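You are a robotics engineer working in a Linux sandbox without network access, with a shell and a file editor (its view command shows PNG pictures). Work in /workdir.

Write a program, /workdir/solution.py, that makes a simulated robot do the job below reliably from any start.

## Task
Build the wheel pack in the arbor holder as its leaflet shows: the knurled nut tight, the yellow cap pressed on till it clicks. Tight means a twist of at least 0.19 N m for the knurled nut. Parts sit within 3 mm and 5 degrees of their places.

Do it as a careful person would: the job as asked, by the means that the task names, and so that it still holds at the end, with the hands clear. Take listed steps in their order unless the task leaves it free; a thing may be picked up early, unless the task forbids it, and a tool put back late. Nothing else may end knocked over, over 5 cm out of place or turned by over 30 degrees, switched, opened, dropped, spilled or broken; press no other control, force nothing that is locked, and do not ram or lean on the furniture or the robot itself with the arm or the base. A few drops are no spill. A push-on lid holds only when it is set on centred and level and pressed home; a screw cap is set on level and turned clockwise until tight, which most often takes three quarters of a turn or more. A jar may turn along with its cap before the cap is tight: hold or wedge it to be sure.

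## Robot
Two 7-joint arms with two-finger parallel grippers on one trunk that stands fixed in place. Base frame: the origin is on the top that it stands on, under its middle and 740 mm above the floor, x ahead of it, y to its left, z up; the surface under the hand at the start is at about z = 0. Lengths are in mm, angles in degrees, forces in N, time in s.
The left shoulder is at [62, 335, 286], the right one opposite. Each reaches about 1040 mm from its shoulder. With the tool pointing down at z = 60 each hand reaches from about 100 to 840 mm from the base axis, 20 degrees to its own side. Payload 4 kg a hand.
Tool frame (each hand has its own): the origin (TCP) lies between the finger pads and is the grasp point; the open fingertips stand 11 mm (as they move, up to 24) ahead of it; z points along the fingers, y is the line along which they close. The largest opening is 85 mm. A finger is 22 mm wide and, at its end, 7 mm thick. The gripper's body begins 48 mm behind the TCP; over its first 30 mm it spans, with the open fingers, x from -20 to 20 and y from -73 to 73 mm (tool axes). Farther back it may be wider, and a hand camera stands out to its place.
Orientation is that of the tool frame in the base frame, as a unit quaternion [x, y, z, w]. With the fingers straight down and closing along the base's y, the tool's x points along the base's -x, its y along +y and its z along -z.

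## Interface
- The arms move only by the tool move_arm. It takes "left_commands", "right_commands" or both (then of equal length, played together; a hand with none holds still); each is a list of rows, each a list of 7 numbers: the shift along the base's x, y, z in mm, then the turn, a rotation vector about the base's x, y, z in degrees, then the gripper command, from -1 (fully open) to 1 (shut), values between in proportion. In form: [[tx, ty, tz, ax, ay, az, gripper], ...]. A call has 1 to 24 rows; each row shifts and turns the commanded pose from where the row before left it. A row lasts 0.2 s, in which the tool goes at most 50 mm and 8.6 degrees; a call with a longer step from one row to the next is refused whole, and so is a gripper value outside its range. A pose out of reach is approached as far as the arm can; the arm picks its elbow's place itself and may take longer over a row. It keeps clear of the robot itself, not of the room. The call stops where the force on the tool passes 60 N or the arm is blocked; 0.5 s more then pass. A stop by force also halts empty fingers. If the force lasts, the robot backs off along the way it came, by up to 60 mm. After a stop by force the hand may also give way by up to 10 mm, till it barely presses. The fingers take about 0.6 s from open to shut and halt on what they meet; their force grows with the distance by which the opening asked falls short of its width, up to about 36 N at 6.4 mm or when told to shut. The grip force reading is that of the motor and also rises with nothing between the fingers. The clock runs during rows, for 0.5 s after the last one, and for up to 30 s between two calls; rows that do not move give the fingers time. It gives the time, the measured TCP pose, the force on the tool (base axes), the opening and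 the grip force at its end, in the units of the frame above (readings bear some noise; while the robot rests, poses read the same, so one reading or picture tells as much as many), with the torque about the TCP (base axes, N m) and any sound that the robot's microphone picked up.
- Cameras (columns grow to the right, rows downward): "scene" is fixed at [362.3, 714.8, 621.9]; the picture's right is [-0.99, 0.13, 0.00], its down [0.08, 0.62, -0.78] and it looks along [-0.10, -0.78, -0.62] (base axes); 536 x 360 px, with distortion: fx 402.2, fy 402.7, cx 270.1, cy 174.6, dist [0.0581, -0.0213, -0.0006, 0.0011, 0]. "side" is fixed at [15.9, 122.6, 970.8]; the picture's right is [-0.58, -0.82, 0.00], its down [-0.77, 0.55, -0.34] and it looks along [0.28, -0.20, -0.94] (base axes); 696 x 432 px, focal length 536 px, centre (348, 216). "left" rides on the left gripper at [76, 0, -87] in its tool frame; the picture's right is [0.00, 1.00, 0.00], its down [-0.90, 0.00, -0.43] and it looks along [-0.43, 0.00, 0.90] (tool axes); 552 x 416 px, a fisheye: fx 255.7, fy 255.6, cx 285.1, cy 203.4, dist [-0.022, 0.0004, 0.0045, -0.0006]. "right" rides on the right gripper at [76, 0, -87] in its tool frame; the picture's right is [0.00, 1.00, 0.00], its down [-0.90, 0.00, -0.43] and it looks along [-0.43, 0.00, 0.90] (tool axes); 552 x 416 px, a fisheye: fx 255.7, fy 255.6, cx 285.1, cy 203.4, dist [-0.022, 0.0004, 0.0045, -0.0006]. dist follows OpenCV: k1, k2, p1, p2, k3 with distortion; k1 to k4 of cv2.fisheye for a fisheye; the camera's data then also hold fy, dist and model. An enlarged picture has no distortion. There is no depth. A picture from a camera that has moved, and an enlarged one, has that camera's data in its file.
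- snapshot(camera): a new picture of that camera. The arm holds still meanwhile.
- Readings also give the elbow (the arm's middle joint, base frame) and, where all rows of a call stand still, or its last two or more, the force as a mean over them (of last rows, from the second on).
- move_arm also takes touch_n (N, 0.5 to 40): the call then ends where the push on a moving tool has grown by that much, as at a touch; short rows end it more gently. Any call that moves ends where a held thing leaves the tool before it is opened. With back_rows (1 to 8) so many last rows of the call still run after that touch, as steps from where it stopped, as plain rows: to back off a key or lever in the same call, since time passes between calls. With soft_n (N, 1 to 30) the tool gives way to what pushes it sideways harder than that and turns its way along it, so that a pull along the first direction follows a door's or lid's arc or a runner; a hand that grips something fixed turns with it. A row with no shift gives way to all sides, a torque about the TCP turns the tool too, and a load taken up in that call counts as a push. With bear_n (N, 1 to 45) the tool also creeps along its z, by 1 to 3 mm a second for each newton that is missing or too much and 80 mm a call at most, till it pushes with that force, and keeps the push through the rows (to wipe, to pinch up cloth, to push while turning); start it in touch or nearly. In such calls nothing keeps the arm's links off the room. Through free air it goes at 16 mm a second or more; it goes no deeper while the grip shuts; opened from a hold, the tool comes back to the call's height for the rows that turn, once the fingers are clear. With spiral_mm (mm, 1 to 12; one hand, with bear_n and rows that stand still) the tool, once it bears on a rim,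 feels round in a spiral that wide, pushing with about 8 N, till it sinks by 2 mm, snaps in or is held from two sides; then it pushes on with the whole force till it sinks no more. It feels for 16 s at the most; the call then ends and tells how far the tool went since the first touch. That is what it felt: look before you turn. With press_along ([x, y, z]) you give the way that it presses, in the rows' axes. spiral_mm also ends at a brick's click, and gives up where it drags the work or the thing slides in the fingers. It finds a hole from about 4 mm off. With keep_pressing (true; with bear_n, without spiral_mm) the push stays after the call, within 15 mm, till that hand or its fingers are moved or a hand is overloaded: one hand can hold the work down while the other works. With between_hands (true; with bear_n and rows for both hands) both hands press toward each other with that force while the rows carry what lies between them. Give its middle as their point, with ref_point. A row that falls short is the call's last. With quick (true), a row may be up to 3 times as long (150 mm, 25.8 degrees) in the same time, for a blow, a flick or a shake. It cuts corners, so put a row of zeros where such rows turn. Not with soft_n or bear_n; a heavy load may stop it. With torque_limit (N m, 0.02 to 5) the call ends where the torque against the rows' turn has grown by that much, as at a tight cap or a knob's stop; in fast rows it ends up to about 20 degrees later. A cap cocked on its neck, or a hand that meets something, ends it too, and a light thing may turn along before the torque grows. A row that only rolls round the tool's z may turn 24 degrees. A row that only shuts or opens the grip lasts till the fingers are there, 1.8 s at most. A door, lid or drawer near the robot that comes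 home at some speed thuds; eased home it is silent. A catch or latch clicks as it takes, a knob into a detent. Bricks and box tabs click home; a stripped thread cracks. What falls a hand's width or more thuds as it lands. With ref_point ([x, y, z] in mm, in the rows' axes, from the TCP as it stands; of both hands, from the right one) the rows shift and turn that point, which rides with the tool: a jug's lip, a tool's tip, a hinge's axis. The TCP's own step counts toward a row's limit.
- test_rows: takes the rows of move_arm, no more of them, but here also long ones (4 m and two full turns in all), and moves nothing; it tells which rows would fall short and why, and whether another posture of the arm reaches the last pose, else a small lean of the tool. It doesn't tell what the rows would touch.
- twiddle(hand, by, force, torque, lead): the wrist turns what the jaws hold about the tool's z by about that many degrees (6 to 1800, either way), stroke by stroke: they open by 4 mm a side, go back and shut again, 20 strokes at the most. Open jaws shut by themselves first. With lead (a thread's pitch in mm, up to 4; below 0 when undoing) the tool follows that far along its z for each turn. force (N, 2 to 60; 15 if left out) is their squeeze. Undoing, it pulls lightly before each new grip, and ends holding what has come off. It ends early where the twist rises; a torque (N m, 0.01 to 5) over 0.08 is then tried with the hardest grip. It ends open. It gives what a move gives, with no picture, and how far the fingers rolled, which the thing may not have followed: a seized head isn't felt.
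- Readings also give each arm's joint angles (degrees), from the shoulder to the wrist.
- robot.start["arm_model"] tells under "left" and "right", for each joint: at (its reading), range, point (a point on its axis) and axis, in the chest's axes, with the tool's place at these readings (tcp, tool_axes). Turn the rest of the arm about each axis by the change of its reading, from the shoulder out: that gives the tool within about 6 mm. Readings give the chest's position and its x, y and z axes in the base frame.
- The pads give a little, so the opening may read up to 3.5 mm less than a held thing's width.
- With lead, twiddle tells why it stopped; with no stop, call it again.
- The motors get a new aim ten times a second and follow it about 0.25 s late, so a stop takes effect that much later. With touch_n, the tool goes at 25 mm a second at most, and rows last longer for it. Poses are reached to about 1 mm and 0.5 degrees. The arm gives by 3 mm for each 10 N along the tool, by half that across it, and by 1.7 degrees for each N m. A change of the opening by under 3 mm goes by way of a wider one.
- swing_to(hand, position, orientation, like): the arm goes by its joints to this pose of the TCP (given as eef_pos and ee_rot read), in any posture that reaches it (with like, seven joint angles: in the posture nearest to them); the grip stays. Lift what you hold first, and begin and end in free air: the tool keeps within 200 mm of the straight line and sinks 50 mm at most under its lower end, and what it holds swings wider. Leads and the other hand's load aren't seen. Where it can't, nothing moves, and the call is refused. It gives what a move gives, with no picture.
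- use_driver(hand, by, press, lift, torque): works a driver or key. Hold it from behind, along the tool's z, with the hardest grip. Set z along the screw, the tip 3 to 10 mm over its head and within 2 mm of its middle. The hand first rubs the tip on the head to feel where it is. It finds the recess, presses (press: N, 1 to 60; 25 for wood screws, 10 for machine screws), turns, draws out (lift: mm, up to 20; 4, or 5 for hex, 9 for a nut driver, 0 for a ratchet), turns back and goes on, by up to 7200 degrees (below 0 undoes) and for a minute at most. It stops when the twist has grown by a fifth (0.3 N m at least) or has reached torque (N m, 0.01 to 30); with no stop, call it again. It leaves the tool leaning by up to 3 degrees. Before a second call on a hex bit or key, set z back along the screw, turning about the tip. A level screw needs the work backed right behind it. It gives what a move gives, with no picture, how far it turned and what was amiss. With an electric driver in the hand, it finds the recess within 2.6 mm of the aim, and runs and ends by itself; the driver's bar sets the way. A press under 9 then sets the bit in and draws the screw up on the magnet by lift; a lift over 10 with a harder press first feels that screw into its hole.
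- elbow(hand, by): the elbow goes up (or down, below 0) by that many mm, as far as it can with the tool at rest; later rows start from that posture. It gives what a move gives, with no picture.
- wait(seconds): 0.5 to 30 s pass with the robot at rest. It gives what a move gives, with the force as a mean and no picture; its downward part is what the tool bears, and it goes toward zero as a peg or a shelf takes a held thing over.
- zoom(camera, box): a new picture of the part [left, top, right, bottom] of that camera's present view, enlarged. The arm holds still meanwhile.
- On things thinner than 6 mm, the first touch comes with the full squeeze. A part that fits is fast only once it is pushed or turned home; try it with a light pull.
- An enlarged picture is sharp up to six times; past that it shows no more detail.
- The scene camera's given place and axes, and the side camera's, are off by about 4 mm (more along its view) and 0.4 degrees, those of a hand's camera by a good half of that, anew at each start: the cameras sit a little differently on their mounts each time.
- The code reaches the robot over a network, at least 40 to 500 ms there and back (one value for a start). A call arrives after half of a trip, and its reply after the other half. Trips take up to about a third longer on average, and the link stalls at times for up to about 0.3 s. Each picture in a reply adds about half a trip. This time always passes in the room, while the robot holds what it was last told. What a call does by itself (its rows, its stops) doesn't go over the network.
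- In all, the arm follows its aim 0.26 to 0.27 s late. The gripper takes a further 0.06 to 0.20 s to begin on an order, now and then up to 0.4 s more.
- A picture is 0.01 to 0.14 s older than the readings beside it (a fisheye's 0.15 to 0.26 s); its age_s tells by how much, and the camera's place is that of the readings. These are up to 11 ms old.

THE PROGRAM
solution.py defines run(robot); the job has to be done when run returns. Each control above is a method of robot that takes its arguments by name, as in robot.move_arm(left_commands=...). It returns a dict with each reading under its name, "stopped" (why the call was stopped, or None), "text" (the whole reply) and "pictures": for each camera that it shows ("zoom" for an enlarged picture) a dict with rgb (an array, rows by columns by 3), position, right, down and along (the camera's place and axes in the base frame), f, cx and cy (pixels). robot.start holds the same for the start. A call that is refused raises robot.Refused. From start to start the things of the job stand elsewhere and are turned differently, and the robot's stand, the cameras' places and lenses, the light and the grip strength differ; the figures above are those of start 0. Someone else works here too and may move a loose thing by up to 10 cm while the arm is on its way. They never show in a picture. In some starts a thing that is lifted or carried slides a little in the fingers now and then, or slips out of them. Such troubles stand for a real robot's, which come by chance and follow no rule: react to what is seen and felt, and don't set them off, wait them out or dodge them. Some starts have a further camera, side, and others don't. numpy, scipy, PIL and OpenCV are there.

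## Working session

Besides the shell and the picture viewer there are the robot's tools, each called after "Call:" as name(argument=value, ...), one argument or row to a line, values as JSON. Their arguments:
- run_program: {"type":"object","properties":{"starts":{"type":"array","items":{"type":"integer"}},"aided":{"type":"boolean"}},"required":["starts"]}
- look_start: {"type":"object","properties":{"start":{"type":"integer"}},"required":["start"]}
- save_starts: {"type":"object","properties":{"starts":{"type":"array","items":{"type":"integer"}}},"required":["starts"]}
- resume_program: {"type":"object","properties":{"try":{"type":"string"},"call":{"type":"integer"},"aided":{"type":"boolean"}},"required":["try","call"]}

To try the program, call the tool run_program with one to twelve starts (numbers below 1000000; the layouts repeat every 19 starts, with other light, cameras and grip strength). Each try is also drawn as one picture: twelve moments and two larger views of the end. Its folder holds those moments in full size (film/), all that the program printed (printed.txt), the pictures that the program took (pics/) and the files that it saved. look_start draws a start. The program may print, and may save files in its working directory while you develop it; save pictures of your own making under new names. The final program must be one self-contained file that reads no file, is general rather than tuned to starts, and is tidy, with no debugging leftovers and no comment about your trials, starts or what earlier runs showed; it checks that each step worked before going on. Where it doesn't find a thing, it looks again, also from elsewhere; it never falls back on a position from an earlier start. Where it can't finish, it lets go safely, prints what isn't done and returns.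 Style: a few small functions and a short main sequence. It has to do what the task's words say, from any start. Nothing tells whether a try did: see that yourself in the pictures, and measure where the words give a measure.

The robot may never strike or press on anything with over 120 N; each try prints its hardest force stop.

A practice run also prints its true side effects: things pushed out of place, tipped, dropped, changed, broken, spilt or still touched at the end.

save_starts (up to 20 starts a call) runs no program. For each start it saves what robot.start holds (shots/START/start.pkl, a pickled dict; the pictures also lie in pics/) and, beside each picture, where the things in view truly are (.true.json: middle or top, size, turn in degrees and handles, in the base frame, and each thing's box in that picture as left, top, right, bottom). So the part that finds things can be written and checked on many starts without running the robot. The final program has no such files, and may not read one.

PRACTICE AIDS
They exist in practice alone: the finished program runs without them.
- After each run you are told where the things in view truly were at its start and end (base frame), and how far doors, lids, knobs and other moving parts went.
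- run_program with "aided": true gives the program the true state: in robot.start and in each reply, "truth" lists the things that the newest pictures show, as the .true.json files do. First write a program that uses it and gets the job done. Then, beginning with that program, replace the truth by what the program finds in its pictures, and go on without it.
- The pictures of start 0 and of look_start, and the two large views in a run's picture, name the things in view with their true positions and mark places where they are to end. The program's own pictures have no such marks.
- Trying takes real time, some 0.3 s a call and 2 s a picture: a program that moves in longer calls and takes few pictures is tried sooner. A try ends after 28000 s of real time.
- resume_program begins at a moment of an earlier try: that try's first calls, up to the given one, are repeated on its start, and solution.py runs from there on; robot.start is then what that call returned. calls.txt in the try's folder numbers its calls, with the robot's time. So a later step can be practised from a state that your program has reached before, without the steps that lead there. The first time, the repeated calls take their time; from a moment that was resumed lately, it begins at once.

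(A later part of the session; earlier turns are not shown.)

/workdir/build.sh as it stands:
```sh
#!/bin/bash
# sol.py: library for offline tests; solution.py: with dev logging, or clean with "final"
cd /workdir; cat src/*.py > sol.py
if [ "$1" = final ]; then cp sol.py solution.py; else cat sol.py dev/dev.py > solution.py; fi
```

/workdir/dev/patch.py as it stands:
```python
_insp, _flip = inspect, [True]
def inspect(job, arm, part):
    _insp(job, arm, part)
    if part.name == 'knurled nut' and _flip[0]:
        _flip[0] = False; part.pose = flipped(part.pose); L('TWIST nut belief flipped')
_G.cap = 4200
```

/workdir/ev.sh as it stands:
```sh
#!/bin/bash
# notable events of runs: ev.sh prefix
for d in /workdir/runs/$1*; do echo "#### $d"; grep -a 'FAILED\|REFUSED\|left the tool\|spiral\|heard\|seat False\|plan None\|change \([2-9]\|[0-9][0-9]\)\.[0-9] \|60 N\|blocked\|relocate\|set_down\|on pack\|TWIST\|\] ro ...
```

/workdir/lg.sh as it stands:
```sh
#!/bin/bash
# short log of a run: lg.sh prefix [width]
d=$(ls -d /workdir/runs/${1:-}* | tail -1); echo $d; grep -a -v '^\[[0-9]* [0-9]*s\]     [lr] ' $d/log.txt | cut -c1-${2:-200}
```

```bash
cd /workdir && rm dev/patch.py; ./ev.sh 022 200; for s in 73 56 39 43; do echo "### $s"; ./lg.sh 022_start$s 220 | sed -n '/===== fit knurled/,$p' | grep -av 'find '; done
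```

```text
#### /workdir/runs/022_start39
[444 910s] TWIST nut belief flipped
[444 910s] plan None 0.3s
[459 951s] set_down knurled nut
[511 1049s] set_down knurled nut
[613 1440s]     l move_ 4x[ 0.   0.  -6.6  0.   0.   0. ]  [364.8, -10.0, 225.6] F [-1.0, -0.4, -2.5] M [-0.13, 0.03, 0.0] w 18.7  STOP stopped in row 4 (left hand): the force on the tool changed by a
#### /workdir/runs/022_start43
[451 1034s] TWIST nut belief flipped
[451 1034s] plan None 0.4s
[466 1073s] set_down knurled nut
[517 1211s] set_down knurled nut
[621 1646s] hold [ 0.4 -0.  22.3] axis [-28.9   0.  -95.7] score 0.64 change 2.0 [356.3   6.6 247. ] tilt 2.3 yaw 8.8 TRUE [357.0, 6.0, 247.0] 0 62.0
[630 1662s]     l move_ 1x[0. 0. 0. 0. 0. 0.] {'bear_n': 8, 'press_along': [0, 0, -1], 'spiral_mm': 4} [368.4, 84.7, 224.3] F [-1.4, -0.3, 0.9] M [0.05, -0.09, 0.03] w 18.8  STOP stopped in row 1 (lef
#### /workdir/runs/022_start56
[426 977s] TWIST nut belief flipped
[426 977s] plan None 0.8s
[426 977s] plan None 3.7s
[426 977s] relocate knurled nut None
[602 1493s]     l move_ 4x[ 0.   0.  -9.3  0.   0.   0. ]  [364.1, -11.0, 224.3] F [-0.2, -0.6, -2.2] M [0.0, 0.13, -0.02] w 18.6  STOP stopped in row 4 (left hand): the force on the tool changed by a
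#### /workdir/runs/022_start73
[95 200s] TWIST nut belief flipped
[110 239s] set_down knurled nut
[113 252s]     r move_ 8x[  -0.3    0.1 -221.4    0.     0.     0.1]  [473.9, -269.3, 129.1] F [0.1, 0.4, 0.2] M [0.0, -0.01, -0.01] w 0.0  STOP stopped in row 6 (right hand): the held thing left the 
[215 492s]     l move_ 14x[  0.    0.  198.9   0.    0.    0. ]  [220.3, -120.6, 139.1] F [0.7, -0.1, 1.3] M [0.03, -0.04, -0.01] w 0.0  STOP stopped in row 7 (left hand): the held thing left the tool
[217 493s] measure_hold FAILED the wide wheel slipped out
[218 496s] relocate wide wheel [ 220.3 -119.8  137.8]
[312 678s]     REFUSED swing_to it found no way there; nothing moved
[542 1174s] set_down knurled nut
[661 1639s]     r move_ 19x[  0.   0. -18.   0.   0.   0.]  [364.8, 90.3, 236.6] F [-2.8, -4.4, 16.5] M [-0.11, 0.09, 0.03] w 0.0   ['heard: snap']
### 73
[498 1075s] ===== fit knurled nut real 1237s mem 548
[498 1075s] plan knurled nut right cost 3.3 lean 90 tcp [-14.4  -0.    2. ] open 46 z [   0.   -0. -100.] x [   0. -100.    0.] 2.2s
[507 1094s] inspect knurled nut 0.60 0.04 [ 475.2 -287.7   16.2] tilt 90.0 yaw 8.8 TRUE [475.0, -288.0, 17.0] 90 0.0
[507 1094s] plan knurled nut right cost 2.8 lean 90 tcp [-14.4  -0.    2. ] open 46 z [  -0.   -0. -100.] x [   0. -100.    0.] 1.2s
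[517 1128s] gripped hover score 0.68 shift [-0.1  0.1  0. ]
[521 1135s] hold [-2.3  0.  14.2] axis [100.   0.  -0.] score 0.64 change 0.1 [ 474.8 -287.7  250.6] tilt 89.7 yaw 45.1 TRUE [475.0, -287.0, 251.0] 90 0.0
[526 1154s] hold [-2.3 -0.  14.2] axis [100.   0.   0.] score 0.66 change 0.0 [364.1  90.  224.1] tilt 0.3 yaw 30.3 TRUE [365.0, 90.0, 224.0] 180 21.0
[526 1154s] over; low [371.9  77.9 196.3]
[530 1160s] slid, short -0.0
[534 1163s] hold [-2.3 -0.  14.2] axis [100.   0.  -0.] score 0.67 change 0.0 [365.1  89.5 223.8] tilt 0.3 yaw 29.7 TRUE [366.0, 89.0, 224.0] 179 21.0
[534 1163s] over; low [371.9  77.9 196.3]
[540 1171s] slid, short 0.3
[541 1172s] insert FAILED the knurled nut does not catch this way up
[541 1172s] fit FAILED the knurled nut does not catch this way up
[542 1174s] set_down knurled nut
[549 1198s] ===== fit knurled nut real 1362s mem 548
[549 1198s] plan knurled nut right cost 2.9 lean -90 tcp [14.4  0.   2. ] open 46 z [  -1.   -0. -100.] x [ -0. 100.  -0.] 0.9s
[557 1217s] inspect knurled nut 0.68 0.67 [ 475.9 -288.3   16.8] tilt 90.1 yaw 31.0 TRUE [476.0, -288.0, 17.0] 90 0.0
[557 1217s] plan knurled nut right cost 2.9 lean -90 tcp [14.4  0.   2. ] open 46 z [  -0.    0. -100.] x [ -0. 100.   0.] 1.2s
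[569 1253s] gripped hover score 0.67 shift [0.1 0.4 0. ]
[573 1260s] hold [ 2.6  0.  13.9] axis [-100.   -0.    0.] score 0.70 change 0.0 [ 476.5 -286.9  252. ] tilt 89.7 yaw 63.5 TRUE [476.0, -287.0, 252.0] 90 0.0
[578 1275s] hold [ 2.6  0.  13.9] axis [-100.    0.   -0.] score 0.66 change 0.1 [365.3  89.  223.3] tilt 0.0 yaw 14.9 TRUE [365.0, 89.0, 224.0] 0 22.0
[578 1275s] over; low [368.4  76.8 196.6]
[583 1283s] slid, short 6.7
[595 1312s] seat True 0.73 0.73 [-0.  -0.1 -0.3] [364.8  90.1 193.7] tilt 0.0 yaw 90.0 TRUE [365.0, 90.0, 194.0] 0 23.0
[595 1312s] ===== tighten knurled nut real 1473s mem 548
[614 1531s] seat True 0.70 0.70 [-0.2  0.  -0.2] [364.7  90.2 183.8] tilt 0.0 yaw 90.0 TRUE [365.0, 90.0, 184.0] 0 20.0
[614 1531s] ===== fit yellow cap real 1827s mem 548
[614 1531s] plan yellow cap right cost 1.3 lean -0 tcp [ 0.   0.  21.5] open 31.0 z [   2.   -5. -100.] x [ 42. -91.   6.] 0.5s
[622 1553s] inspect yellow cap 0.69 0.69 [188.7 158.2   8.4] tilt 0.2 yaw 0.5 TRUE [189.0, 158.0, 9.0] 0 30.0
[622 1553s] plan yellow cap right cost 1.2 lean -0 tcp [ 0.   0.  21.5] open 31.0 z [  -0.    0. -100.] x [-18.  98.   0.] 0.5s
[631 1578s] gripped hover score 0.76 shift [0.3 0.1 0. ]
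[635 1584s] hold [ 0.3  0.  21.8] axis [  -0.   -0. -100.] score 0.64 change 0.1 [188.9 158.1 249.8] tilt 0.6 yaw 10.4 TRUE [189.0, 158.0, 250.0] 0 30.0
[639 1589s] hold [ 0.3  0.  21.8] axis [  -0.    0. -100.] score 0.65 change 0.0 [364.6  89.8 225.6] tilt 0.3 yaw 60.0 TRUE [364.0, 90.0, 226.0] 1 80.0
[639 1589s] over; low [364.7  89.9 226.8]
[644 1597s] slid, short 6.4
[654 1620s] seat True 0.82 0.82 [ 0.1  0.4 -0.6] [364.9  90.6 204.4] tilt 0.0 yaw 90.0 TRUE [365.0, 91.0, 205.0] 0 80.0
[654 1620s] ===== press yellow cap real 1918s mem 548
[670 1661s] seat True 0.82 0.82 [ 0.1 -0.1 -0.9] [365.   90.1 203.1] tilt 0.0 yaw 90.0 TRUE [365.0, 90.0, 204.0] 0 80.0
[671 1669s] {'swing_to': [165, 542.9000000000002], 'wait': [123, 121.29999999999993], 'zoom': [123, 176.7000000000001], 'move_arm': [256, 588.5999999999997], 'twiddle': [3, 313.0]} 152.160399862
### 56
[417 955s] ===== fit knurled nut real 1067s mem 546
[417 955s] plan knurled nut left cost 3.9 lean 15 tcp [-5.3 -0.  21.7] open 46 z [  2.  39. -92.] x [ 12. -91. -39.] 2.0s
[426 977s] inspect knurled nut 0.70 0.70 [328.6 -71.9  16.8] tilt 39.0 yaw 8.9 TRUE [329.0, -72.0, 17.0] 39 49.0
[426 977s] TWIST nut belief flipped
[426 977s] plan None 0.8s
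[426 977s] plan None 3.7s
[426 977s] pick FAILED there is no room to grip the knurled nut
[426 977s] fit FAILED there is no room to grip the knurled nut
[426 977s] ===== fit knurled nut real 1092s mem 546
[426 977s] relocate knurled nut None
[512 1100s] plan knurled nut left cost 4.2 lean 15 tcp [-3.7 -0.  21.9] open 46 z [  7.  39. -92.] x [ 24. -90. -37.] 3.2s
[522 1146s] inspect knurled nut 0.71 0.70 [328.5 -72.   17.2] tilt 39.1 yaw 73.0 TRUE [329.0, -72.0, 17.0] 39 49.0
[522 1146s] plan knurled nut left cost 3.0 lean 15 tcp [-3.7 -0.  21.9] open 46 z [  3.  41. -91.] x [ 11. -91. -40.] 1.6s
[531 1171s] gripped hover score 0.72 shift [ 0.6 -0.   0. ]
[535 1178s] hold [-2.1 -0.  21.2] axis [ 25.9   0.  -96.6] score 0.62 change 0.4 [329.4 -72.1 252.5] tilt 39.2 yaw 8.6 TRUE [329.0, -72.0, 252.0] 39 49.0
[539 1186s] hold [-2.1 -0.  21.2] axis [ 25.9   0.  -96.6] score 0.58 change 0.5 [364.8  -9.1 224.6] tilt 0.5 yaw 45.1 TRUE [365.0, -9.0, 224.0] 0 80.0
[539 1186s] over; low [362.2  -7.4 215.1]
[545 1195s] slid, short 7.8
[554 1212s] seat True 0.75 0.75 [ 0.4 -0.1  0.8] [365.1 -10.  194.8] tilt 0.0 yaw 0.1 TRUE [365.0, -10.0, 194.0] 0 81.0
[554 1212s] ===== tighten knurled nut real 1345s mem 721
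[573 1430s] seat True 0.73 0.73 [ 0.1 -0.1  0.3] [364.7  -9.9 184.3] tilt 0.0 yaw 0.1 TRUE [365.0, -10.0, 184.0] 0 78.0
[573 1430s] ===== fit yellow cap real 1691s mem 721
[573 1430s] plan yellow cap left cost 1.7 lean -0 tcp [ 0.   0.  21.5] open 31.0 z [   1.   -1. -100.] x [ 99. -16.   1.] 0.8s
[581 1446s] inspect yellow cap 0.78 0.77 [ 200.7 -273.4    8.5] tilt 1.8 yaw 89.8 TRUE [201.0, -273.0, 9.0] 0 10.0
[581 1446s] plan yellow cap left cost 2.0 lean -0 tcp [ 0.   0.  21.5] open 31.0 z [  -0.    3. -100.] x [ 98. -18.  -1.] 0.9s
[591 1474s] gripped hover score 0.73 shift [-0.1  0.8  0. ]
[595 1481s] hold [ 0.8 -0.  21.1] axis [  -0.    0. -100.] score 0.66 change 0.5 [ 200.8 -272.3  249.5] tilt 1.6 yaw 79.9 TRUE [201.0, -272.0, 250.0] 0 10.0
[599 1488s] hold [ 0.8 -0.  21.2] axis [   0.    0. -100.] score 0.62 change 0.5 [364.   -9.9 223.7] tilt 0.1 yaw 60.3 TRUE [364.0, -9.0, 224.0] 2 80.0
[599 1488s] over; low [364.2 -10.6 226.2]
[604 1496s] slid, short 5.2
[614 1519s] seat True 0.81 0.81 [ 0.  -0.  -0.8] [364.7  -9.9 204.2] tilt 0.0 yaw 0.1 TRUE [365.0, -10.0, 204.0] 0 81.0
[614 1519s] ===== press yellow cap real 1786s mem 721
[627 1548s] seat True 0.76 0.76 [ 0.3  0.2 -0.2] [365.   -9.6 203.8] tilt 0.0 yaw 0.1 TRUE [365.0, -10.0, 204.0] 0 81.0
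[628 1553s] {'swing_to': [159, 435.59999999999985], 'wait': [129, 138.9000000000001], 'zoom': [129, 202.29999999999987], 'move_arm': [208, 514.2000000000002], 'twiddle': [3, 307.4]} 149.400034846
### 39
[437 900s] ===== fit knurled nut real 1074s mem 530
[437 900s] plan knurled nut right cost 0.3 lean -0 tcp [ 0.   0.  19.4] open 46 z [  -1.    2. -100.] x [ 73. -68.  -2.] 0.5s
[444 910s] inspect knurled nut 0.72 0.72 [476.9   9.2   8.7] tilt 0.1 yaw 89.1 TRUE [477.0, 9.0, 8.0] 0 89.0
[444 910s] TWIST nut belief flipped
[444 910s] plan None 0.3s
[444 910s] plan knurled nut right cost 10.0 lean 140 tcp [-11.2  -0.  -20.4] open 46 z [-10.  63. -77.] x [ 12. -76. -64.] 4.4s
[455 945s] gripped hover score 0.78 shift [-0.3 -0.5  0. ]
[459 951s] hold [ 4.7  0.  22.8] axis [64.3  0.  76.6] score 0.60 change 0.4 [477.2   5.6 249.1] tilt 179.9 yaw 9.1 TRUE [477.0, 6.0, 248.0] 0 89.0
[459 951s] fit FAILED the knurled nut needs another grip
[459 951s] set_down knurled nut
[466 976s] ===== fit knurled nut real 1149s mem 530
[466 976s] plan knurled nut right cost 2.2 lean 70 tcp [-13.6  -0.    6.9] open 46 z [  0.  34. -94.] x [ -0. -94. -34.] 0.8s
[473 987s] inspect knurled nut 0.70 0.70 [ 447.8 -309.1   17.1] tilt 90.1 yaw 66.0 TRUE [448.0, -309.0, 17.0] 90 89.0
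[473 987s] plan knurled nut right cost 2.2 lean 70 tcp [-13.6  -0.    6.9] open 46 z [  0.  34. -94.] x [ -2. -94. -34.] 0.8s
[486 1014s] gripped hover score 0.70 shift [-0.4  0.7  0. ]
[490 1020s] hold [-1.9  0.  14.1] axis [ 94.    0.  -34.2] score 0.62 change 0.1 [ 448.5 -308.2  250.3] tilt 89.8 yaw 27.6 TRUE [449.0, -309.0, 250.0] 90 0.0
[495 1029s] hold [-2.  0. 14.] axis [ 94.   -0.  -34.2] score 0.69 change 0.1 [366.5 -11.4 224.1] tilt 0.3 yaw 59.7 TRUE [367.0, -12.0, 224.0] 179 71.0
[495 1029s] over; low [354.4  -3.7 200.7]
[500 1036s] slid, short -0.2
[504 1040s] hold [-2.   0.  14.1] axis [ 94.   -0.  -34.2] score 0.69 change 0.0 [364.7  -9.6 223.1] tilt 0.3 yaw 59.7 TRUE [366.0, -10.0, 223.0] 179 71.0
[504 1040s] over; low [354.3  -3.7 200.7]
[509 1046s] slid, short 0.5
[510 1048s] insert FAILED the knurled nut does not catch this way up
[510 1048s] fit FAILED the knurled nut does not catch this way up
[511 1049s] set_down knurled nut
[519 1074s] ===== fit knurled nut real 1273s mem 530
[519 1074s] plan knurled nut right cost 3.1 lean -90 tcp [14.4  0.   2. ] open 46 z [  -0.    0. -100.] x [ 50. -87.  -0.] 1.2s
[526 1085s] inspect knurled nut 0.71 0.40 [ 466.1 -113.5   17.4] tilt 90.1 yaw 23.8 TRUE [466.0, -113.0, 17.0] 90 30.0
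[526 1085s] plan knurled nut right cost 3.2 lean -90 tcp [14.4  0.   2. ] open 46 z [   1.    0. -100.] x [ 50. -87.   0.] 1.2s
[536 1109s] gripped hover score 0.73 shift [-0.4  0.2  0. ]
[540 1115s] hold [ 2.8  0.  13.2] axis [-100.    0.    0.] score 0.62 change 1.0 [ 464.4 -113.3  253. ] tilt 89.9 yaw 36.7 TRUE [464.0, -113.0, 252.0] 90 29.0
[545 1127s] hold [ 2.   0.  14.5] axis [-100.     0.     0.7] score 0.68 change 1.6 [364.8  -8.3 227.2] tilt 0.4 yaw 14.6 TRUE [365.0, -9.0, 226.0] 0 26.0
[545 1127s] over; low [368.9 -24.  195.9]
[550 1134s] slid, short 8.2
[559 1152s] seat True 0.68 0.68 [-0.6 -0.1  0.8] [364.6 -10.1 194.8] tilt 0.0 yaw 89.9 TRUE [365.0, -10.0, 194.0] 0 27.0
[559 1152s] ===== tighten knurled nut real 1359s mem 530
[579 1369s] seat True 0.66 0.66 [-0.1  0.   0.4] [365.   -9.9 184.4] tilt 0.0 yaw 89.9 TRUE [365.0, -10.0, 184.0] 0 24.0
[579 1369s] ===== fit yellow cap real 1781s mem 530
[579 1369s] plan yellow cap left cost 1.8 lean -0 tcp [ 0.   0.  21.5] open 31.0 z [   2.   -2. -100.] x [ 65. -76.   3.] 0.7s
[588 1389s] inspect yellow cap 0.73 0.73 [139.6 -94.7  21.1] tilt 0.4 yaw 89.9 TRUE [139.0, -95.0, 21.0] 0 47.0
[588 1389s] plan yellow cap left cost 1.2 lean -0 tcp [ 0.   0.  21.5] open 31.0 z [  -1.    0. -100.] x [-94.  34.   1.] 0.5s
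[600 1423s] gripped hover score 0.78 shift [-0.4 -0.1  0. ]
[604 1429s] hold [-0.4 -0.  22.1] axis [  -0.    0. -100.] score 0.66 change 0.3 [139.5 -92.9 249.2] tilt 0.5 yaw 70.1 TRUE [139.0, -93.0, 249.0] 1 47.0
[608 1434s] hold [-0.4 -0.  22.1] axis [  -0.   -0. -100.] score 0.61 change 0.3 [365.6 -10.4 225.7] tilt 0.3 yaw 29.8 TRUE [365.0, -11.0, 226.0] 1 7.0
[608 1434s] over; low [364.8 -10.  227.1]
[614 1442s] slid, short 5.6
[624 1463s] seat True 0.81 0.81 [-0.  -0.  -1.3] [365.1  -9.9 203.7] tilt 0.0 yaw 89.9 TRUE [365.0, -10.0, 204.0] 0 8.0
[624 1463s] ===== press yellow cap real 1869s mem 530
[638 1490s] seat True 0.82 0.82 [ 0.2  0.1 -0.3] [365.2  -9.7 203.7] tilt 0.0 yaw 89.9 TRUE [365.0, -10.0, 204.0] 0 8.0
[639 1494s] {'swing_to': [141, 419.4000000000001], 'wait': [110, 107.19999999999997], 'zoom': [110, 159.60000000000008], 'move_arm': [275, 630.2999999999997], 'twiddle': [3, 388.5]} 128.075596789
### 43
[443 1016s] ===== fit knurled nut real 1160s mem 549
[443 1016s] plan knurled nut right cost 2.2 lean 15 tcp [-3.7 -0.  21.9] open 46 z [ 19.  -7. -98.] x [ 93. -30.  20.] 1.3s
[451 1034s] inspect knurled nut 0.68 0.68 [285.2  23.1   8.4] tilt 0.6 yaw 1.9 TRUE [285.0, 23.0, 8.0] 0 2.0
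[451 1034s] TWIST nut belief flipped
[451 1034s] plan None 0.4s
[451 1034s] plan knurled nut right cost 8.4 lean 140 tcp [-11.2  -0.  -20.4] open 46 z [ 50. -40. -77.] x [-61.  47. -64.] 5.1s
[462 1066s] gripped hover score 0.68 shift [-1.4  1.3  0. ]
[466 1073s] hold [ 4.7  0.  23. ] axis [64.3  0.  76.6] score 0.67 change 0.6 [284.6  23.1 246. ] tilt 179.2 yaw 51.8 TRUE [286.0, 22.0, 246.0] 0 3.0
[466 1073s] fit FAILED the knurled nut needs another grip
[466 1073s] set_down knurled nut
[474 1106s] ===== fit knurled nut real 1259s mem 549
[474 1106s] plan knurled nut right cost 2.8 lean 90 tcp [-14.4  -0.    2. ] open 46 z [  -0.    0. -100.] x [  -0. -100.   -0.] 1.7s
[482 1128s] inspect knurled nut 0.63 0.63 [ 475.1 -287.3   16.5] tilt 90.0 yaw 46.2 TRUE [475.0, -287.0, 16.0] 90 0.0
[482 1128s] plan knurled nut right cost 2.9 lean 90 tcp [-14.4  -0.    2. ] open 46 z [   0.   -0. -100.] x [   1. -100.    0.] 1.2s
[492 1160s] gripped hover score 0.72 shift [-0.7 -0.7  0. ]
[496 1167s] hold [-1.5  0.  14.1] axis [100.  -0.  -0.] score 0.70 change 0.6 [ 473.1 -287.6  251.3] tilt 90.1 yaw 18.8 TRUE [473.0, -287.0, 251.0] 90 0.0
[501 1187s] hold [-1.5  0.  14.1] axis [100.   0.  -0.] score 0.72 change 0.6 [364.   88.6 224. ] tilt 0.1 yaw 30.4 TRUE [364.0, 89.0, 223.0] 180 75.0
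[501 1187s] over; low [372.4  78.  195.5]
[506 1195s] slid, short -1.0
[510 1199s] hold [-1.5  0.  14.1] axis [100.   0.  -0.] score 0.69 change 0.6 [364.7  91.4 224.6] tilt 0.1 yaw 30.0 TRUE [365.0, 91.0, 224.0] 180 75.0
[510 1199s] over; low [372.4  78.  195.5]
[515 1207s] slid, short -0.8
[516 1209s] insert FAILED the knurled nut does not catch this way up
[516 1209s] fit FAILED the knurled nut does not catch this way up
[517 1211s] set_down knurled nut
[525 1238s] ===== fit knurled nut real 1397s mem 549
[525 1238s] plan knurled nut right cost 3.0 lean -90 tcp [14.4  0.   2. ] open 46 z [   0.   -0. -100.] x [ -0. 100.  -0.] 1.2s
[533 1260s] inspect knurled nut 0.62 0.62 [ 475.4 -288.8   16.6] tilt 90.0 yaw 3.9 TRUE [475.0, -289.0, 16.0] 90 0.0
[533 1260s] plan knurled nut right cost 2.9 lean -90 tcp [14.4  0.   2. ] open 46 z [  -0.   -0. -100.] x [ -0. 100.  -0.] 1.1s
[546 1299s] gripped hover score 0.68 shift [0.2 0.8 0. ]
[550 1306s] hold [ 2.3  0.  14. ] axis [-100.    0.   -0.] score 0.65 change 0.5 [ 474.9 -286.7  252.4] tilt 89.8 yaw 26.6 TRUE [475.0, -288.0, 252.0] 90 0.0
[555 1323s] hold [ 2.3  0.  14. ] axis [-100.   -0.   -0.] score 0.66 change 0.6 [365.7  90.3 223.7] tilt 0.3 yaw 15.3 TRUE [366.0, 90.0, 224.0] 0 61.0
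[555 1323s] over; low [369.   76.6 196.3]
[562 1333s] slid, short 6.5
[574 1364s] seat True 0.69 0.69 [-0.1  0.1 -0.4] [365.2  90.3 193.6] tilt 0.0 yaw 0.2 TRUE [365.0, 90.0, 194.0] 0 60.0
[574 1364s] ===== tighten knurled nut real 1534s mem 549
[596 1589s] seat True 0.68 0.68 [-0.3 -0.  -0.6] [365.1  90.1 183.4] tilt 0.0 yaw 0.2 TRUE [365.0, 90.0, 184.0] 0 58.0
[596 1589s] ===== fit yellow cap real 1865s mem 549
[596 1589s] plan yellow cap left cost 4.4 lean -15 tcp [ 4.   0.  23.9] open 31.0 z [  1.  25. -97.] x [  4. -97. -25.] 2.6s
[606 1613s] inspect yellow cap 0.67 0.67 [356.9   4.9   9.8] tilt 1.3 yaw 88.7 TRUE [357.0, 5.0, 9.0] 0 62.0
[606 1613s] plan yellow cap left cost 2.5 lean -15 tcp [ 4.   0.  20.9] open 31.0 z [ -6.  25. -97.] x [ 14. -96. -25.] 1.1s
[617 1639s] gripped hover score 0.71 shift [ 0.2 -0.5  0. ]
[621 1646s] hold [ 0.4 -0.  22.3] axis [-28.9   0.  -95.7] score 0.64 change 2.0 [356.3   6.6 247. ] tilt 2.3 yaw 8.8 TRUE [357.0, 6.0, 247.0] 0 62.0
[625 1652s] hold [ 0.4  0.  22.3] axis [-28.9   0.  -95.7] score 0.65 change 0.0 [364.5  89.4 223.9] tilt 0.3 yaw 30.2 TRUE [365.0, 89.0, 224.0] 2 83.0
[625 1652s] over; low [368.6  84.9 226.4]
[629 1658s] slid, short 14.7
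[632 1665s] slid, short 4.9
[641 1682s] seat True 0.83 0.83 [-0.4  0.  -1.1] [365.2  90.2 203.9] tilt 0.0 yaw 0.2 TRUE [365.0, 90.0, 204.0] 0 82.0
[641 1682s] ===== press yellow cap real 1974s mem 549
[655 1712s] seat True 0.85 0.85 [-0.3 -0.1 -0.2] [365.2  90.1 203.8] tilt 0.0 yaw 0.2 TRUE [365.0, 90.0, 204.0] 0 82.0
[656 1716s] {'swing_to': [144, 499.49999999999994], 'wait': [110, 125.20000000000005], 'zoom': [110, 170.30000000000004], 'move_arm': [289, 710.6000000000006], 'twiddle': [3, 287.1]} 145.56406534
```

```bash
cd /workdir && ./build.sh && ls dev
```

```text
dev.py
```

Call:
run_program(
  starts=[47,48,52,53,55,38,40,41],
  aided=true,
)

```text
start 47: the program ran to its end; ended at 1447 s after 552 calls; force stops 0; side effects: none; picture: runs/023_start47/film.png
truly, at the start (base frame, mm): wheel arbor middle [411.0, 288.0, 104.0], turned -101.0 degrees; blue spacer middle [438.0, -46.0, 8.0], turned 125.0 degrees; wide grinding wheel middle [227.0, -250.0, 30.0], turned -80.0 degrees; black spacer middle [204.0, 56.0, 12.0], turned -56.0 degrees; narrow grinding wheel middle [294.0, -167.0, 28.0], turned -80.0 degrees; red spacer middle [420.0, 30.0, 16.0], turned 54.0 degrees; cup grinding wheel middle [384.0, -217.0, 38.0], turned -80.0 degrees; brass bush middle [215.0, 269.0, 14.0], turned -33.0 degrees; knurled nut middle [189.0, 199.0, 8.0], turned 170.0 degrees; thread cap middle [267.0, 50.0, 9.0], turned -35.0 degrees; wheel carton middle [674.0, 168.0, 440.0], turned -86.0 degrees; wheel carton middle [682.0, 300.0, 440.0], turned -90.0 degrees; spacer board middle [373.0, 214.0, 13.0], turned -88.0 degrees; long hose middle [440.0, 365.0, 51.0], turned -90.0 degrees; wheel carton middle [678.0, 35.0, 440.0], turned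 -94.0 degrees; medium hose middle [380.0, 365.0, 42.0], turned -90.0 degrees
truly, at the end (base frame, mm): wheel arbor middle [365.0, -10.0, 114.0], turned 178.0 degrees; blue spacer middle [365.0, -10.0, 72.0], turned 133.0 degrees; wide grinding wheel middle [365.0, -10.0, 85.0], turned -63.0 degrees; black spacer middle [365.0, -10.0, 103.0], turned -97.0 degrees; narrow grinding wheel middle [365.0, -10.0, 119.0], turned -51.0 degrees; red spacer middle [365.0, -10.0, 132.0], turned -3.0 degrees; cup grinding wheel middle [365.0, -10.0, 155.0], turned -119.0 degrees; brass bush middle [365.0, -10.0, 161.0], turned -21.0 degrees; knurled nut middle [365.0, -10.0, 184.0], turned 149.0 degrees; thread cap middle [365.0, -10.0, 204.0], turned -50.0 degrees
The wheel pack is built.
calls 552 sim 1447s real 2485s mem 515

start 48: the program ran to its end; ended at 1527 s after 595 calls; force stops 0; side effects: none; picture: runs/023_start48/film.png
truly, at the start (base frame, mm): wheel arbor middle [240.0, 72.0, 92.0], turned -43.0 degrees; blue spacer middle [308.0, 25.0, 15.0], turned 171.0 degrees; wide grinding wheel middle [240.0, -135.0, 30.0], turned -90.0 degrees; black spacer middle [366.0, 247.0, 24.0], turned 176.0 degrees; narrow grinding wheel middle [320.0, -65.0, 28.0], turned -90.0 degrees; red spacer middle [395.0, 175.0, 21.0], turned -2.0 degrees; cup grinding wheel middle [400.0, -130.0, 38.0], turned -90.0 degrees; brass bush middle [322.0, 153.0, 23.0], turned -111.0 degrees; knurled nut middle [208.0, 382.0, 8.0], turned -2.0 degrees; thread cap middle [260.0, -201.0, 9.0], turned -27.0 degrees; wheel carton middle [624.0, 268.0, 440.0], turned -86.0 degrees; wheel carton middle [632.0, 400.0, 440.0], turned -90.0 degrees; wheel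 carton middle [628.0, 135.0, 440.0], turned -94.0 degrees; wheel pack leaflet middle [572.0, 103.0, 133.0], turned -88.0 degrees; long hose middle [390.0, 465.0, 51.0], turned -90.0 degrees; wheel board middle [320.0, -100.0, 15.0], turned -90.0 degrees
truly, at the end (base frame, mm): wheel arbor middle [315.0, 90.0, 114.0], turned -2.0 degrees; blue spacer middle [315.0, 90.0, 72.0], turned 147.0 degrees; wide grinding wheel middle [315.0, 90.0, 85.0], turned -61.0 degrees; black spacer middle [315.0, 90.0, 103.0], turned 113.0 degrees; narrow grinding wheel middle [315.0, 90.0, 119.0], turned -90.0 degrees; red spacer middle [315.0, 90.0, 132.0], turned -3.0 degrees; cup grinding wheel middle [315.0, 90.0, 155.0], turned -90.0 degrees; brass bush middle [315.0, 90.0, 161.0], turned -136.0 degrees; knurled nut middle [315.0, 90.0, 184.0], turned -17.0 degrees; thread cap middle [315.0, 90.0, 204.0], turned -41.0 degrees
The knurled nut has moved.
The knurled nut is not where it was seen.
The wheel pack is built.
calls 595 sim 1527s real 2795s mem 507

start 52: the program ran to its end; ended at 1495 s after 565 calls; force stops 0; side effects: none; picture: runs/023_start52/film.png
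truly, at the start (base frame, mm): wheel arbor middle [233.0, 16.0, 92.0], turned 42.0 degrees; blue spacer middle [352.0, 285.0, 15.0], turned 18.0 degrees; wide grinding wheel middle [189.0, -258.0, 30.0], turned -97.0 degrees; black spacer middle [383.0, 1.0, 12.0], turned -152.0 degrees; narrow grinding wheel middle [277.0, -198.0, 28.0], turned -97.0 degrees; red spacer middle [211.0, -73.0, 9.0], turned 117.0 degrees; cup grinding wheel middle [349.0, -272.0, 38.0], turned -97.0 degrees; brass bush middle [397.0, 69.0, 14.0], turned 49.0 degrees; knurled nut middle [142.0, -53.0, 8.0], turned 24.0 degrees; thread cap middle [319.0, -51.0, 21.0], turned -30.0 degrees; wheel carton middle [628.0, 35.0, 440.0], turned -94.0 degrees; wheel carton middle [624.0, 167.0, 440.0], turned -86.0 degrees; wheel board middle [273.0, -233.0, 15.0], turned -97.0 degrees; wheel pack leaflet middle [579.0, -10.0, 133.0], turned -90.0 degrees; wheel carton middle [632.0, 300.0, 440.0], turned -90.0 degrees; spacer board middle [334.0, 196.0, 13.0], turned -89.0 degrees
truly, at the end (base frame, mm): wheel arbor middle [315.0, -10.0, 114.0], turned 88.0 degrees; blue spacer middle [315.0, -10.0, 72.0], turned -41.0 degrees; wide grinding wheel middle [315.0, -10.0, 85.0], turned -76.0 degrees; black spacer middle [315.0, -10.0, 103.0], turned -174.0 degrees; narrow grinding wheel middle [315.0, -10.0, 119.0], turned -54.0 degrees; red spacer middle [315.0, -10.0, 132.0], turned 143.0 degrees; cup grinding wheel middle [315.0, -10.0, 155.0], turned -98.0 degrees; brass bush middle [315.0, -10.0, 161.0], turned 40.0 degrees; knurled nut middle [315.0, -10.0, 184.0], turned 60.0 degrees; thread cap middle [315.0, -10.0, 204.0], turned -9.0 degrees
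The wheel pack is built.
calls 565 sim 1495s real 2653s mem 514

start 53: the simulator could not run this start; take another

start 55: the simulator could not run this start; take another

start 38: the simulator could not run this start; take another

start 40: the program ran to its end; ended at 1562 s after 590 calls; force stops 0; side effects: none; picture: runs/023_start40/film.png
truly, at the start (base frame, mm): wheel arbor middle [309.0, 239.0, 104.0], turned -69.0 degrees; blue spacer middle [204.0, 28.0, 8.0], turned 46.0 degrees; wide grinding wheel middle [305.0, -305.0, 30.0], turned -68.0 degrees; black spacer middle [458.0, 72.0, 12.0], turned 2.0 degrees; narrow grinding wheel middle [353.0, -210.0, 28.0], turned -68.0 degrees; red spacer middle [242.0, 113.0, 21.0], turned -25.0 degrees; cup grinding wheel middle [452.0, -241.0, 38.0], turned -68.0 degrees; brass bush middle [454.0, -24.0, 14.0], turned -48.0 degrees; knurled nut middle [212.0, 225.0, 20.0], turned 81.0 degrees; thread cap middle [364.0, -116.0, 9.0], turned 173.0 degrees; wheel carton middle [674.0, 167.0, 440.0], turned -86.0 degrees; wheel carton middle [678.0, 35.0, 440.0], turned -94.0 degrees; wheel board middle [366.0, -243.0, 15.0], turned -68.0 degrees; wheel pack leaflet middle [629.0, -10.0, 133.0], turned -90.0 degrees; long hose middle [440.0, 365.0, 51.0], turned -90.0 degrees; spacer board middle [279.0, 190.0, 13.0], turned -78.0 degrees
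truly, at the end (base frame, mm): wheel arbor middle [365.0, -10.0, 114.0], turned -92.0 degrees; blue spacer middle [365.0, -10.0, 72.0], turned 71.0 degrees; wide grinding wheel middle [365.0, -10.0, 85.0], turned -62.0 degrees; black spacer middle [365.0, -10.0, 103.0], turned -32.0 degrees; narrow grinding wheel middle [365.0, -10.0, 119.0], turned -105.0 degrees; red spacer middle [365.0, -10.0, 132.0], turned -72.0 degrees; cup grinding wheel middle [365.0, -10.0, 155.0], turned -13.0 degrees; brass bush middle [365.0, -10.0, 161.0], turned -29.0 degrees; knurled nut middle [365.0, -10.0, 184.0], turned 75.0 degrees; thread cap middle [365.0, -10.0, 204.0], turned -152.0 degrees
The yellow cap needs another grip.
The yellow cap needs another grip.
The wheel pack is built.
calls 590 sim 1562s real 2587s mem 506

start 41: the program ran to its end; ended at 1449 s after 548 calls; force stops 0; side effects: none; picture: runs/023_start41/film.png
truly, at the start (base frame, mm): wheel arbor middle [254.0, 137.0, 104.0], turned -62.0 degrees; blue spacer middle [249.0, -43.0, 8.0], turned -95.0 degrees; wide grinding wheel middle [196.0, -266.0, 30.0], turned -91.0 degrees; black spacer middle [147.0, -89.0, 12.0], turned 129.0 degrees; narrow grinding wheel middle [277.0, -197.0, 28.0], turned -91.0 degrees; red spacer middle [147.0, 157.0, 9.0], turned 54.0 degrees; cup grinding wheel middle [356.0, -263.0, 38.0], turned -91.0 degrees; brass bush middle [327.0, 255.0, 15.0], turned -1.0 degrees; knurled nut middle [173.0, 54.0, 8.0], turned -174.0 degrees; thread cap middle [348.0, -361.0, 9.0], turned 21.0 degrees; wheel carton middle [628.0, -15.0, 440.0], turned -94.0 degrees; wheel carton middle [624.0, 118.0, 440.0], turned -86.0 degrees; wheel pack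 leaflet middle [572.0, -65.0, 133.0], turned -88.0 degrees; wheel carton middle [632.0, 250.0, 440.0], turned -90.0 degrees; wheel board middle [277.0, -232.0, 15.0], turned -91.0 degrees; spacer board middle [324.0, 141.0, 13.0], turned -93.0 degrees
truly, at the end (base frame, mm): wheel arbor middle [315.0, -60.0, 114.0], turned -92.0 degrees; blue spacer middle [315.0, -60.0, 72.0], turned -53.0 degrees; wide grinding wheel middle [315.0, -60.0, 85.0], turned -71.0 degrees; black spacer middle [315.0, -60.0, 103.0], turned 152.0 degrees; narrow grinding wheel middle [315.0, -60.0, 119.0], turned -74.0 degrees; red spacer middle [315.0, -60.0, 132.0], turned 28.0 degrees; cup grinding wheel middle [315.0, -60.0, 155.0], turned -84.0 degrees; brass bush middle [315.0, -60.0, 161.0], turned -48.0 degrees; knurled nut middle [315.0, -60.0, 184.0], turned 168.0 degrees; thread cap middle [315.0, -60.0, 204.0], turned 30.0 degrees
The wheel pack is built.
calls 548 sim 1449s real 2503s mem 509
```

```bash
cd /workdir; ls -d runs/023*; for s in 53 55 38; do echo "## $s"; ls -la runs/023_start$s 2>/dev/null | head -8; tail -3 runs/023_start$s/log.txt 2>/dev/null | cut -c1-200; done; dmesg 2>/dev/null | tail -5; free -m; ./ev.sh 023 200; for d in runs/023*; do stat -c '%w %n' $d/log.txt; stat -c '%y' $d/log.txt; done
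```

```text
runs/023_start38
runs/023_start40
runs/023_start41
runs/023_start47
runs/023_start48
runs/023_start52
runs/023_start53
runs/023_start55
## 53
total 44900
drwxr-xr-x  4 agent agent    4096 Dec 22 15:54 .
drwxr-xr-x 67 agent agent    4096 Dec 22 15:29 ..
drwxr-xr-x  2 agent agent   28672 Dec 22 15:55 .link
-rw-r--r--  1 agent agent   27021 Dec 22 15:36 fit_001.jpg
-rw-r--r--  1 agent agent   30307 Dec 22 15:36 fit_002.jpg
-rw-r--r--  1 agent agent   31583 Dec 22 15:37 fit_003.jpg
-rw-r--r--  1 agent agent   35719 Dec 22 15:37 fit_004.jpg
[463 1069s] gripped hover score 0.81 shift [-0.  -0.2  0. ]
[464 1071s]     l move_ 6x[ 0.  0. 20.  0.  0.  0.]  [421.2, 96.4, 60.7] F [0.1, -1.2, -1.4] M [-0.01, -0.01, 0.02] w 31.7   
[465 1075s]     l move_ 15x[  0.    0.  218.1   0.    0.    0. ]  [419.3, 95.8, 276.4] F [0.8, -0.5, -2.0] M [-0.03, -0.03, 0.02] w 31.7   
## 55
total 37204
drwxr-xr-x  4 agent agent    4096 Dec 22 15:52 .
drwxr-xr-x 67 agent agent    4096 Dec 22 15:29 ..
drwxr-xr-x  2 agent agent   32768 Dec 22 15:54 .link
-rw-r--r--  1 agent agent   40472 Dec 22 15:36 fit_001.jpg
-rw-r--r--  1 agent agent   37576 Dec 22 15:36 fit_002.jpg
-rw-r--r--  1 agent agent   40150 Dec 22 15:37 fit_003.jpg
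-rw-r--r--  1 agent agent   44919 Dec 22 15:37 fit_004.jpg
[487 991s] find brass bush 0.69 [344.7 327.6  25.4] tilt 0.5 yaw 70.1 TRUE [345.0, 328.0, 26.0] 0 89.0 2s
[487 991s] find yellow cap 0.65 [ 199.1 -151.4    9.5] tilt 1.7 yaw 87.1 TRUE [199.0, -151.0, 9.0] 0 23.0 1s
[487 991s] find knurled nut 0.74 [239.9  25.8   8. ] tilt 2.0 yaw 0.4 TRUE [240.0, 26.0, 8.0] 0 79.0 6s
## 38
total 44792
drwxr-xr-x  4 agent agent    4096 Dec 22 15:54 .
drwxr-xr-x 67 agent agent    4096 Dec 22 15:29 ..
drwxr-xr-x  2 agent agent   32768 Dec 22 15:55 .link
-rw-r--r--  1 agent agent   32824 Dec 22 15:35 fit_001.jpg
-rw-r--r--  1 agent agent   29594 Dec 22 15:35 fit_002.jpg
-rw-r--r--  1 agent agent   32384 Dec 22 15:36 fit_003.jpg
-rw-r--r--  1 agent agent   31133 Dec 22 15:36 fit_004.jpg
[498 1050s] gripped hover score 0.81 shift [0.1 0.7 0. ]
[499 1052s]     r move_ 6x[ 0.  0. 20.  0.  0.  0.]  [147.3, 200.5, 53.4] F [-1.0, 0.2, -0.6] M [0.02, 0.03, -0.02] w 31.8   
[500 1055s]     r move_ 15x[  0.    0.  220.8   0.    0.    0. ]  [147.7, 201.5, 275.2] F [-0.3, -0.1, -1.4] M [-0.03, 0.02, -0.02] w 31.8   
               total        used        free      shared  buff/cache   available
Mem:            3984         354        3264          13         592        3630
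Swap:              0           0           0
#### /workdir/runs/023_start38
[109 228s]     l move_ 9x[  0.    0.  130.6   0.    0.    0. ]  [294.3, 199.8, 105.1] F [-0.3, -0.1, 0.2] M [-0.01, 0.0, 0.03] w 0.0  STOP stopped in row 4 (left hand): the held thing left the tool; t
[111 229s] measure_hold FAILED the arbor slipped out
[112 232s] relocate arbor [294.2 199.9 104.8]
[302 632s] route 2 2.1s
[388 811s] grip FAILED the hand met something beside the red spacer
#### /workdir/runs/023_start40
[145 327s] hold [ 5.8 -0.  24.9] axis [-70.7  -0.  -70.7] score 0.58 change 2.5 [203.8  27.9 247.2] tilt 0.5 yaw 33.3 TRUE [204.0, 28.0, 248.0] 0 47.0
[291 652s] route 2 2.4s
[342 773s] route 3 2.6s
[473 1232s] plan None 0.2s
[480 1251s] plan None 0.2s
[496 1297s] set_down yellow cap
[524 1388s] bring_over FAILED the yellow cap needs another grip
[524 1388s] set_down yellow cap
[559 1492s]     l move_ 4x[ 0.   0.  -9.4  0.   0.   0. ]  [346.9, -14.9, 206.2] F [0.1, 1.5, -2.5] M [0.05, -0.09, 0.0] w 18.6  STOP stopped in row 4 (left hand): the force on the tool changed by as 
#### /workdir/runs/023_start41
[127 272s] route 2 2.2s
[259 585s] route 2 1.6s
[522 1386s]     l move_ 4x[ 0.   0.  -7.6  0.   0.   0. ]  [313.7, -57.1, 225.8] F [0.1, -0.4, -1.4] M [0.04, -0.12, 0.01] w 19.3  STOP stopped in row 4 (left hand): the force on the tool changed by a
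#### /workdir/runs/023_start47
[107 237s] hold [ -0.2  -0.  120.9] axis [   0.2   -0.  -100. ] score 0.52 change 2.0 [411.3 289.1 236.4] tilt 0.3 yaw 79.1 TRUE [411.0, 289.0, 237.0] 1 74.0
[288 666s] hold [-0.4 -0.  23.2] axis [   0.3   -0.  -100. ] score 0.73 change 3.2 [ 293.  -165.5  238.9] tilt 0.4 yaw 27.3 TRUE [293.0, -165.0, 239.0] 0 12.0
[335 769s] hold [-5.7 -0.  23.1] axis [ 20.6   0.  -97.8] score 0.73 change 4.4 [362.3  -7.5 222.6] tilt 3.2 yaw 45.0 TRUE [362.0, -7.0, 222.0] 3 0.0
[528 1389s]     r move_ 4x[ 0.   0.  -6.6  0.   0.   0. ]  [364.9, -10.0, 224.7] F [-0.6, -1.3, -1.7] M [0.03, -0.04, 0.04] w 18.9  STOP stopped in row 4 (right hand): the force on the tool changed by
#### /workdir/runs/023_start48
[269 603s] route 2 2.3s
[416 930s] route 2 2.5s
[438 985s] grip FAILED the knurled nut has moved
[446 1005s] inspect FAILED the knurled nut is not where it was seen 0.05 0.00
[447 1007s] relocate knurled nut [207.9 381.9   8.5]
[570 1470s]     l move_ 4x[ 0.  0. -9.  0.  0.  0.]  [315.0, 90.4, 222.9] F [0.9, 0.5, -2.2] M [0.05, -0.15, 0.0] w 18.8  STOP stopped in row 4 (left hand): the force on the tool changed by as much as
#### /workdir/runs/023_start52
[87 168s] plan None 6.5s
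[87 168s] plan None 3.6s
[109 250s] set_down yellow cap
[225 528s] route 2 2.2s
[363 840s] route 2 2.1s
[541 1439s]     l move_ 4x[ 0.3  0.  -6.6  0.   0.   0. ]  [314.4, -9.9, 224.8] F [2.5, -0.4, -1.9] M [-0.11, -0.03, 0.02] w 18.8  STOP stopped in row 4 (left hand): the force on the tool changed by a
#### /workdir/runs/023_start53
[97 224s] route 2 1.2s
[109 252s] set_down red spacer
[115 274s] plan None 5.5s
[115 274s] plan None 6.1s
[135 329s] set_down yellow cap
#### /workdir/runs/023_start55
[206 470s] hold [-6.8  0.  17.3] axis [ 63.8  -0.  -77. ] score 0.63 change 2.9 [365.9  90.5 215. ] tilt 0.6 yaw 45.4 TRUE [365.0, 90.0, 215.0] 0 30.0
[349 774s] route 2 1.0s
[352 778s] route 2 2.3s
[367 815s]     r move_ 14x[  0.    0.  196.5   0.    0.    0. ]  [450.7, -162.0, 230.8] F [0.0, -0.5, 1.2] M [-0.03, 0.01, -0.01] w 0.0  STOP stopped in row 13 (right hand): the held thing left the to
[369 816s] measure_hold FAILED the cup wheel slipped out
[370 818s] relocate cup wheel [ 450.4 -162.3  229.8]
[397 848s] plan None 0.3s
[397 848s] plan None 3.3s
[404 879s] plan None 0.3s
[404 879s] plan None 1.9s
[404 879s] relocate cup wheel None
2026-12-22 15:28:54.584520285 +0000 runs/023_start38/log.txt
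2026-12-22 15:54:45.560576972 +0000
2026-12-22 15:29:17.696521130 +0000 runs/023_start40/log.txt
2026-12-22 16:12:24.892615690 +0000
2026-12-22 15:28:54.580520285 +0000 runs/023_start41/log.txt
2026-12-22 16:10:37.428611762 +0000
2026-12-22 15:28:54.564520284 +0000 runs/023_start47/log.txt
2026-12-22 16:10:19.304611099 +0000
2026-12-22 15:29:20.692521239 +0000 runs/023_start48/log.txt
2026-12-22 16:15:55.852623400 +0000
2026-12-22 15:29:21.284521261 +0000 runs/023_start52/log.txt
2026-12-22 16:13:34.436618231 +0000
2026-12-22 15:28:55.292520311 +0000 runs/023_start53/log.txt
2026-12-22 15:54:45.556576972 +0000
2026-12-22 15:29:20.548521234 +0000 runs/023_start55/log.txt
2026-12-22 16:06:28.524602665 +0000
```

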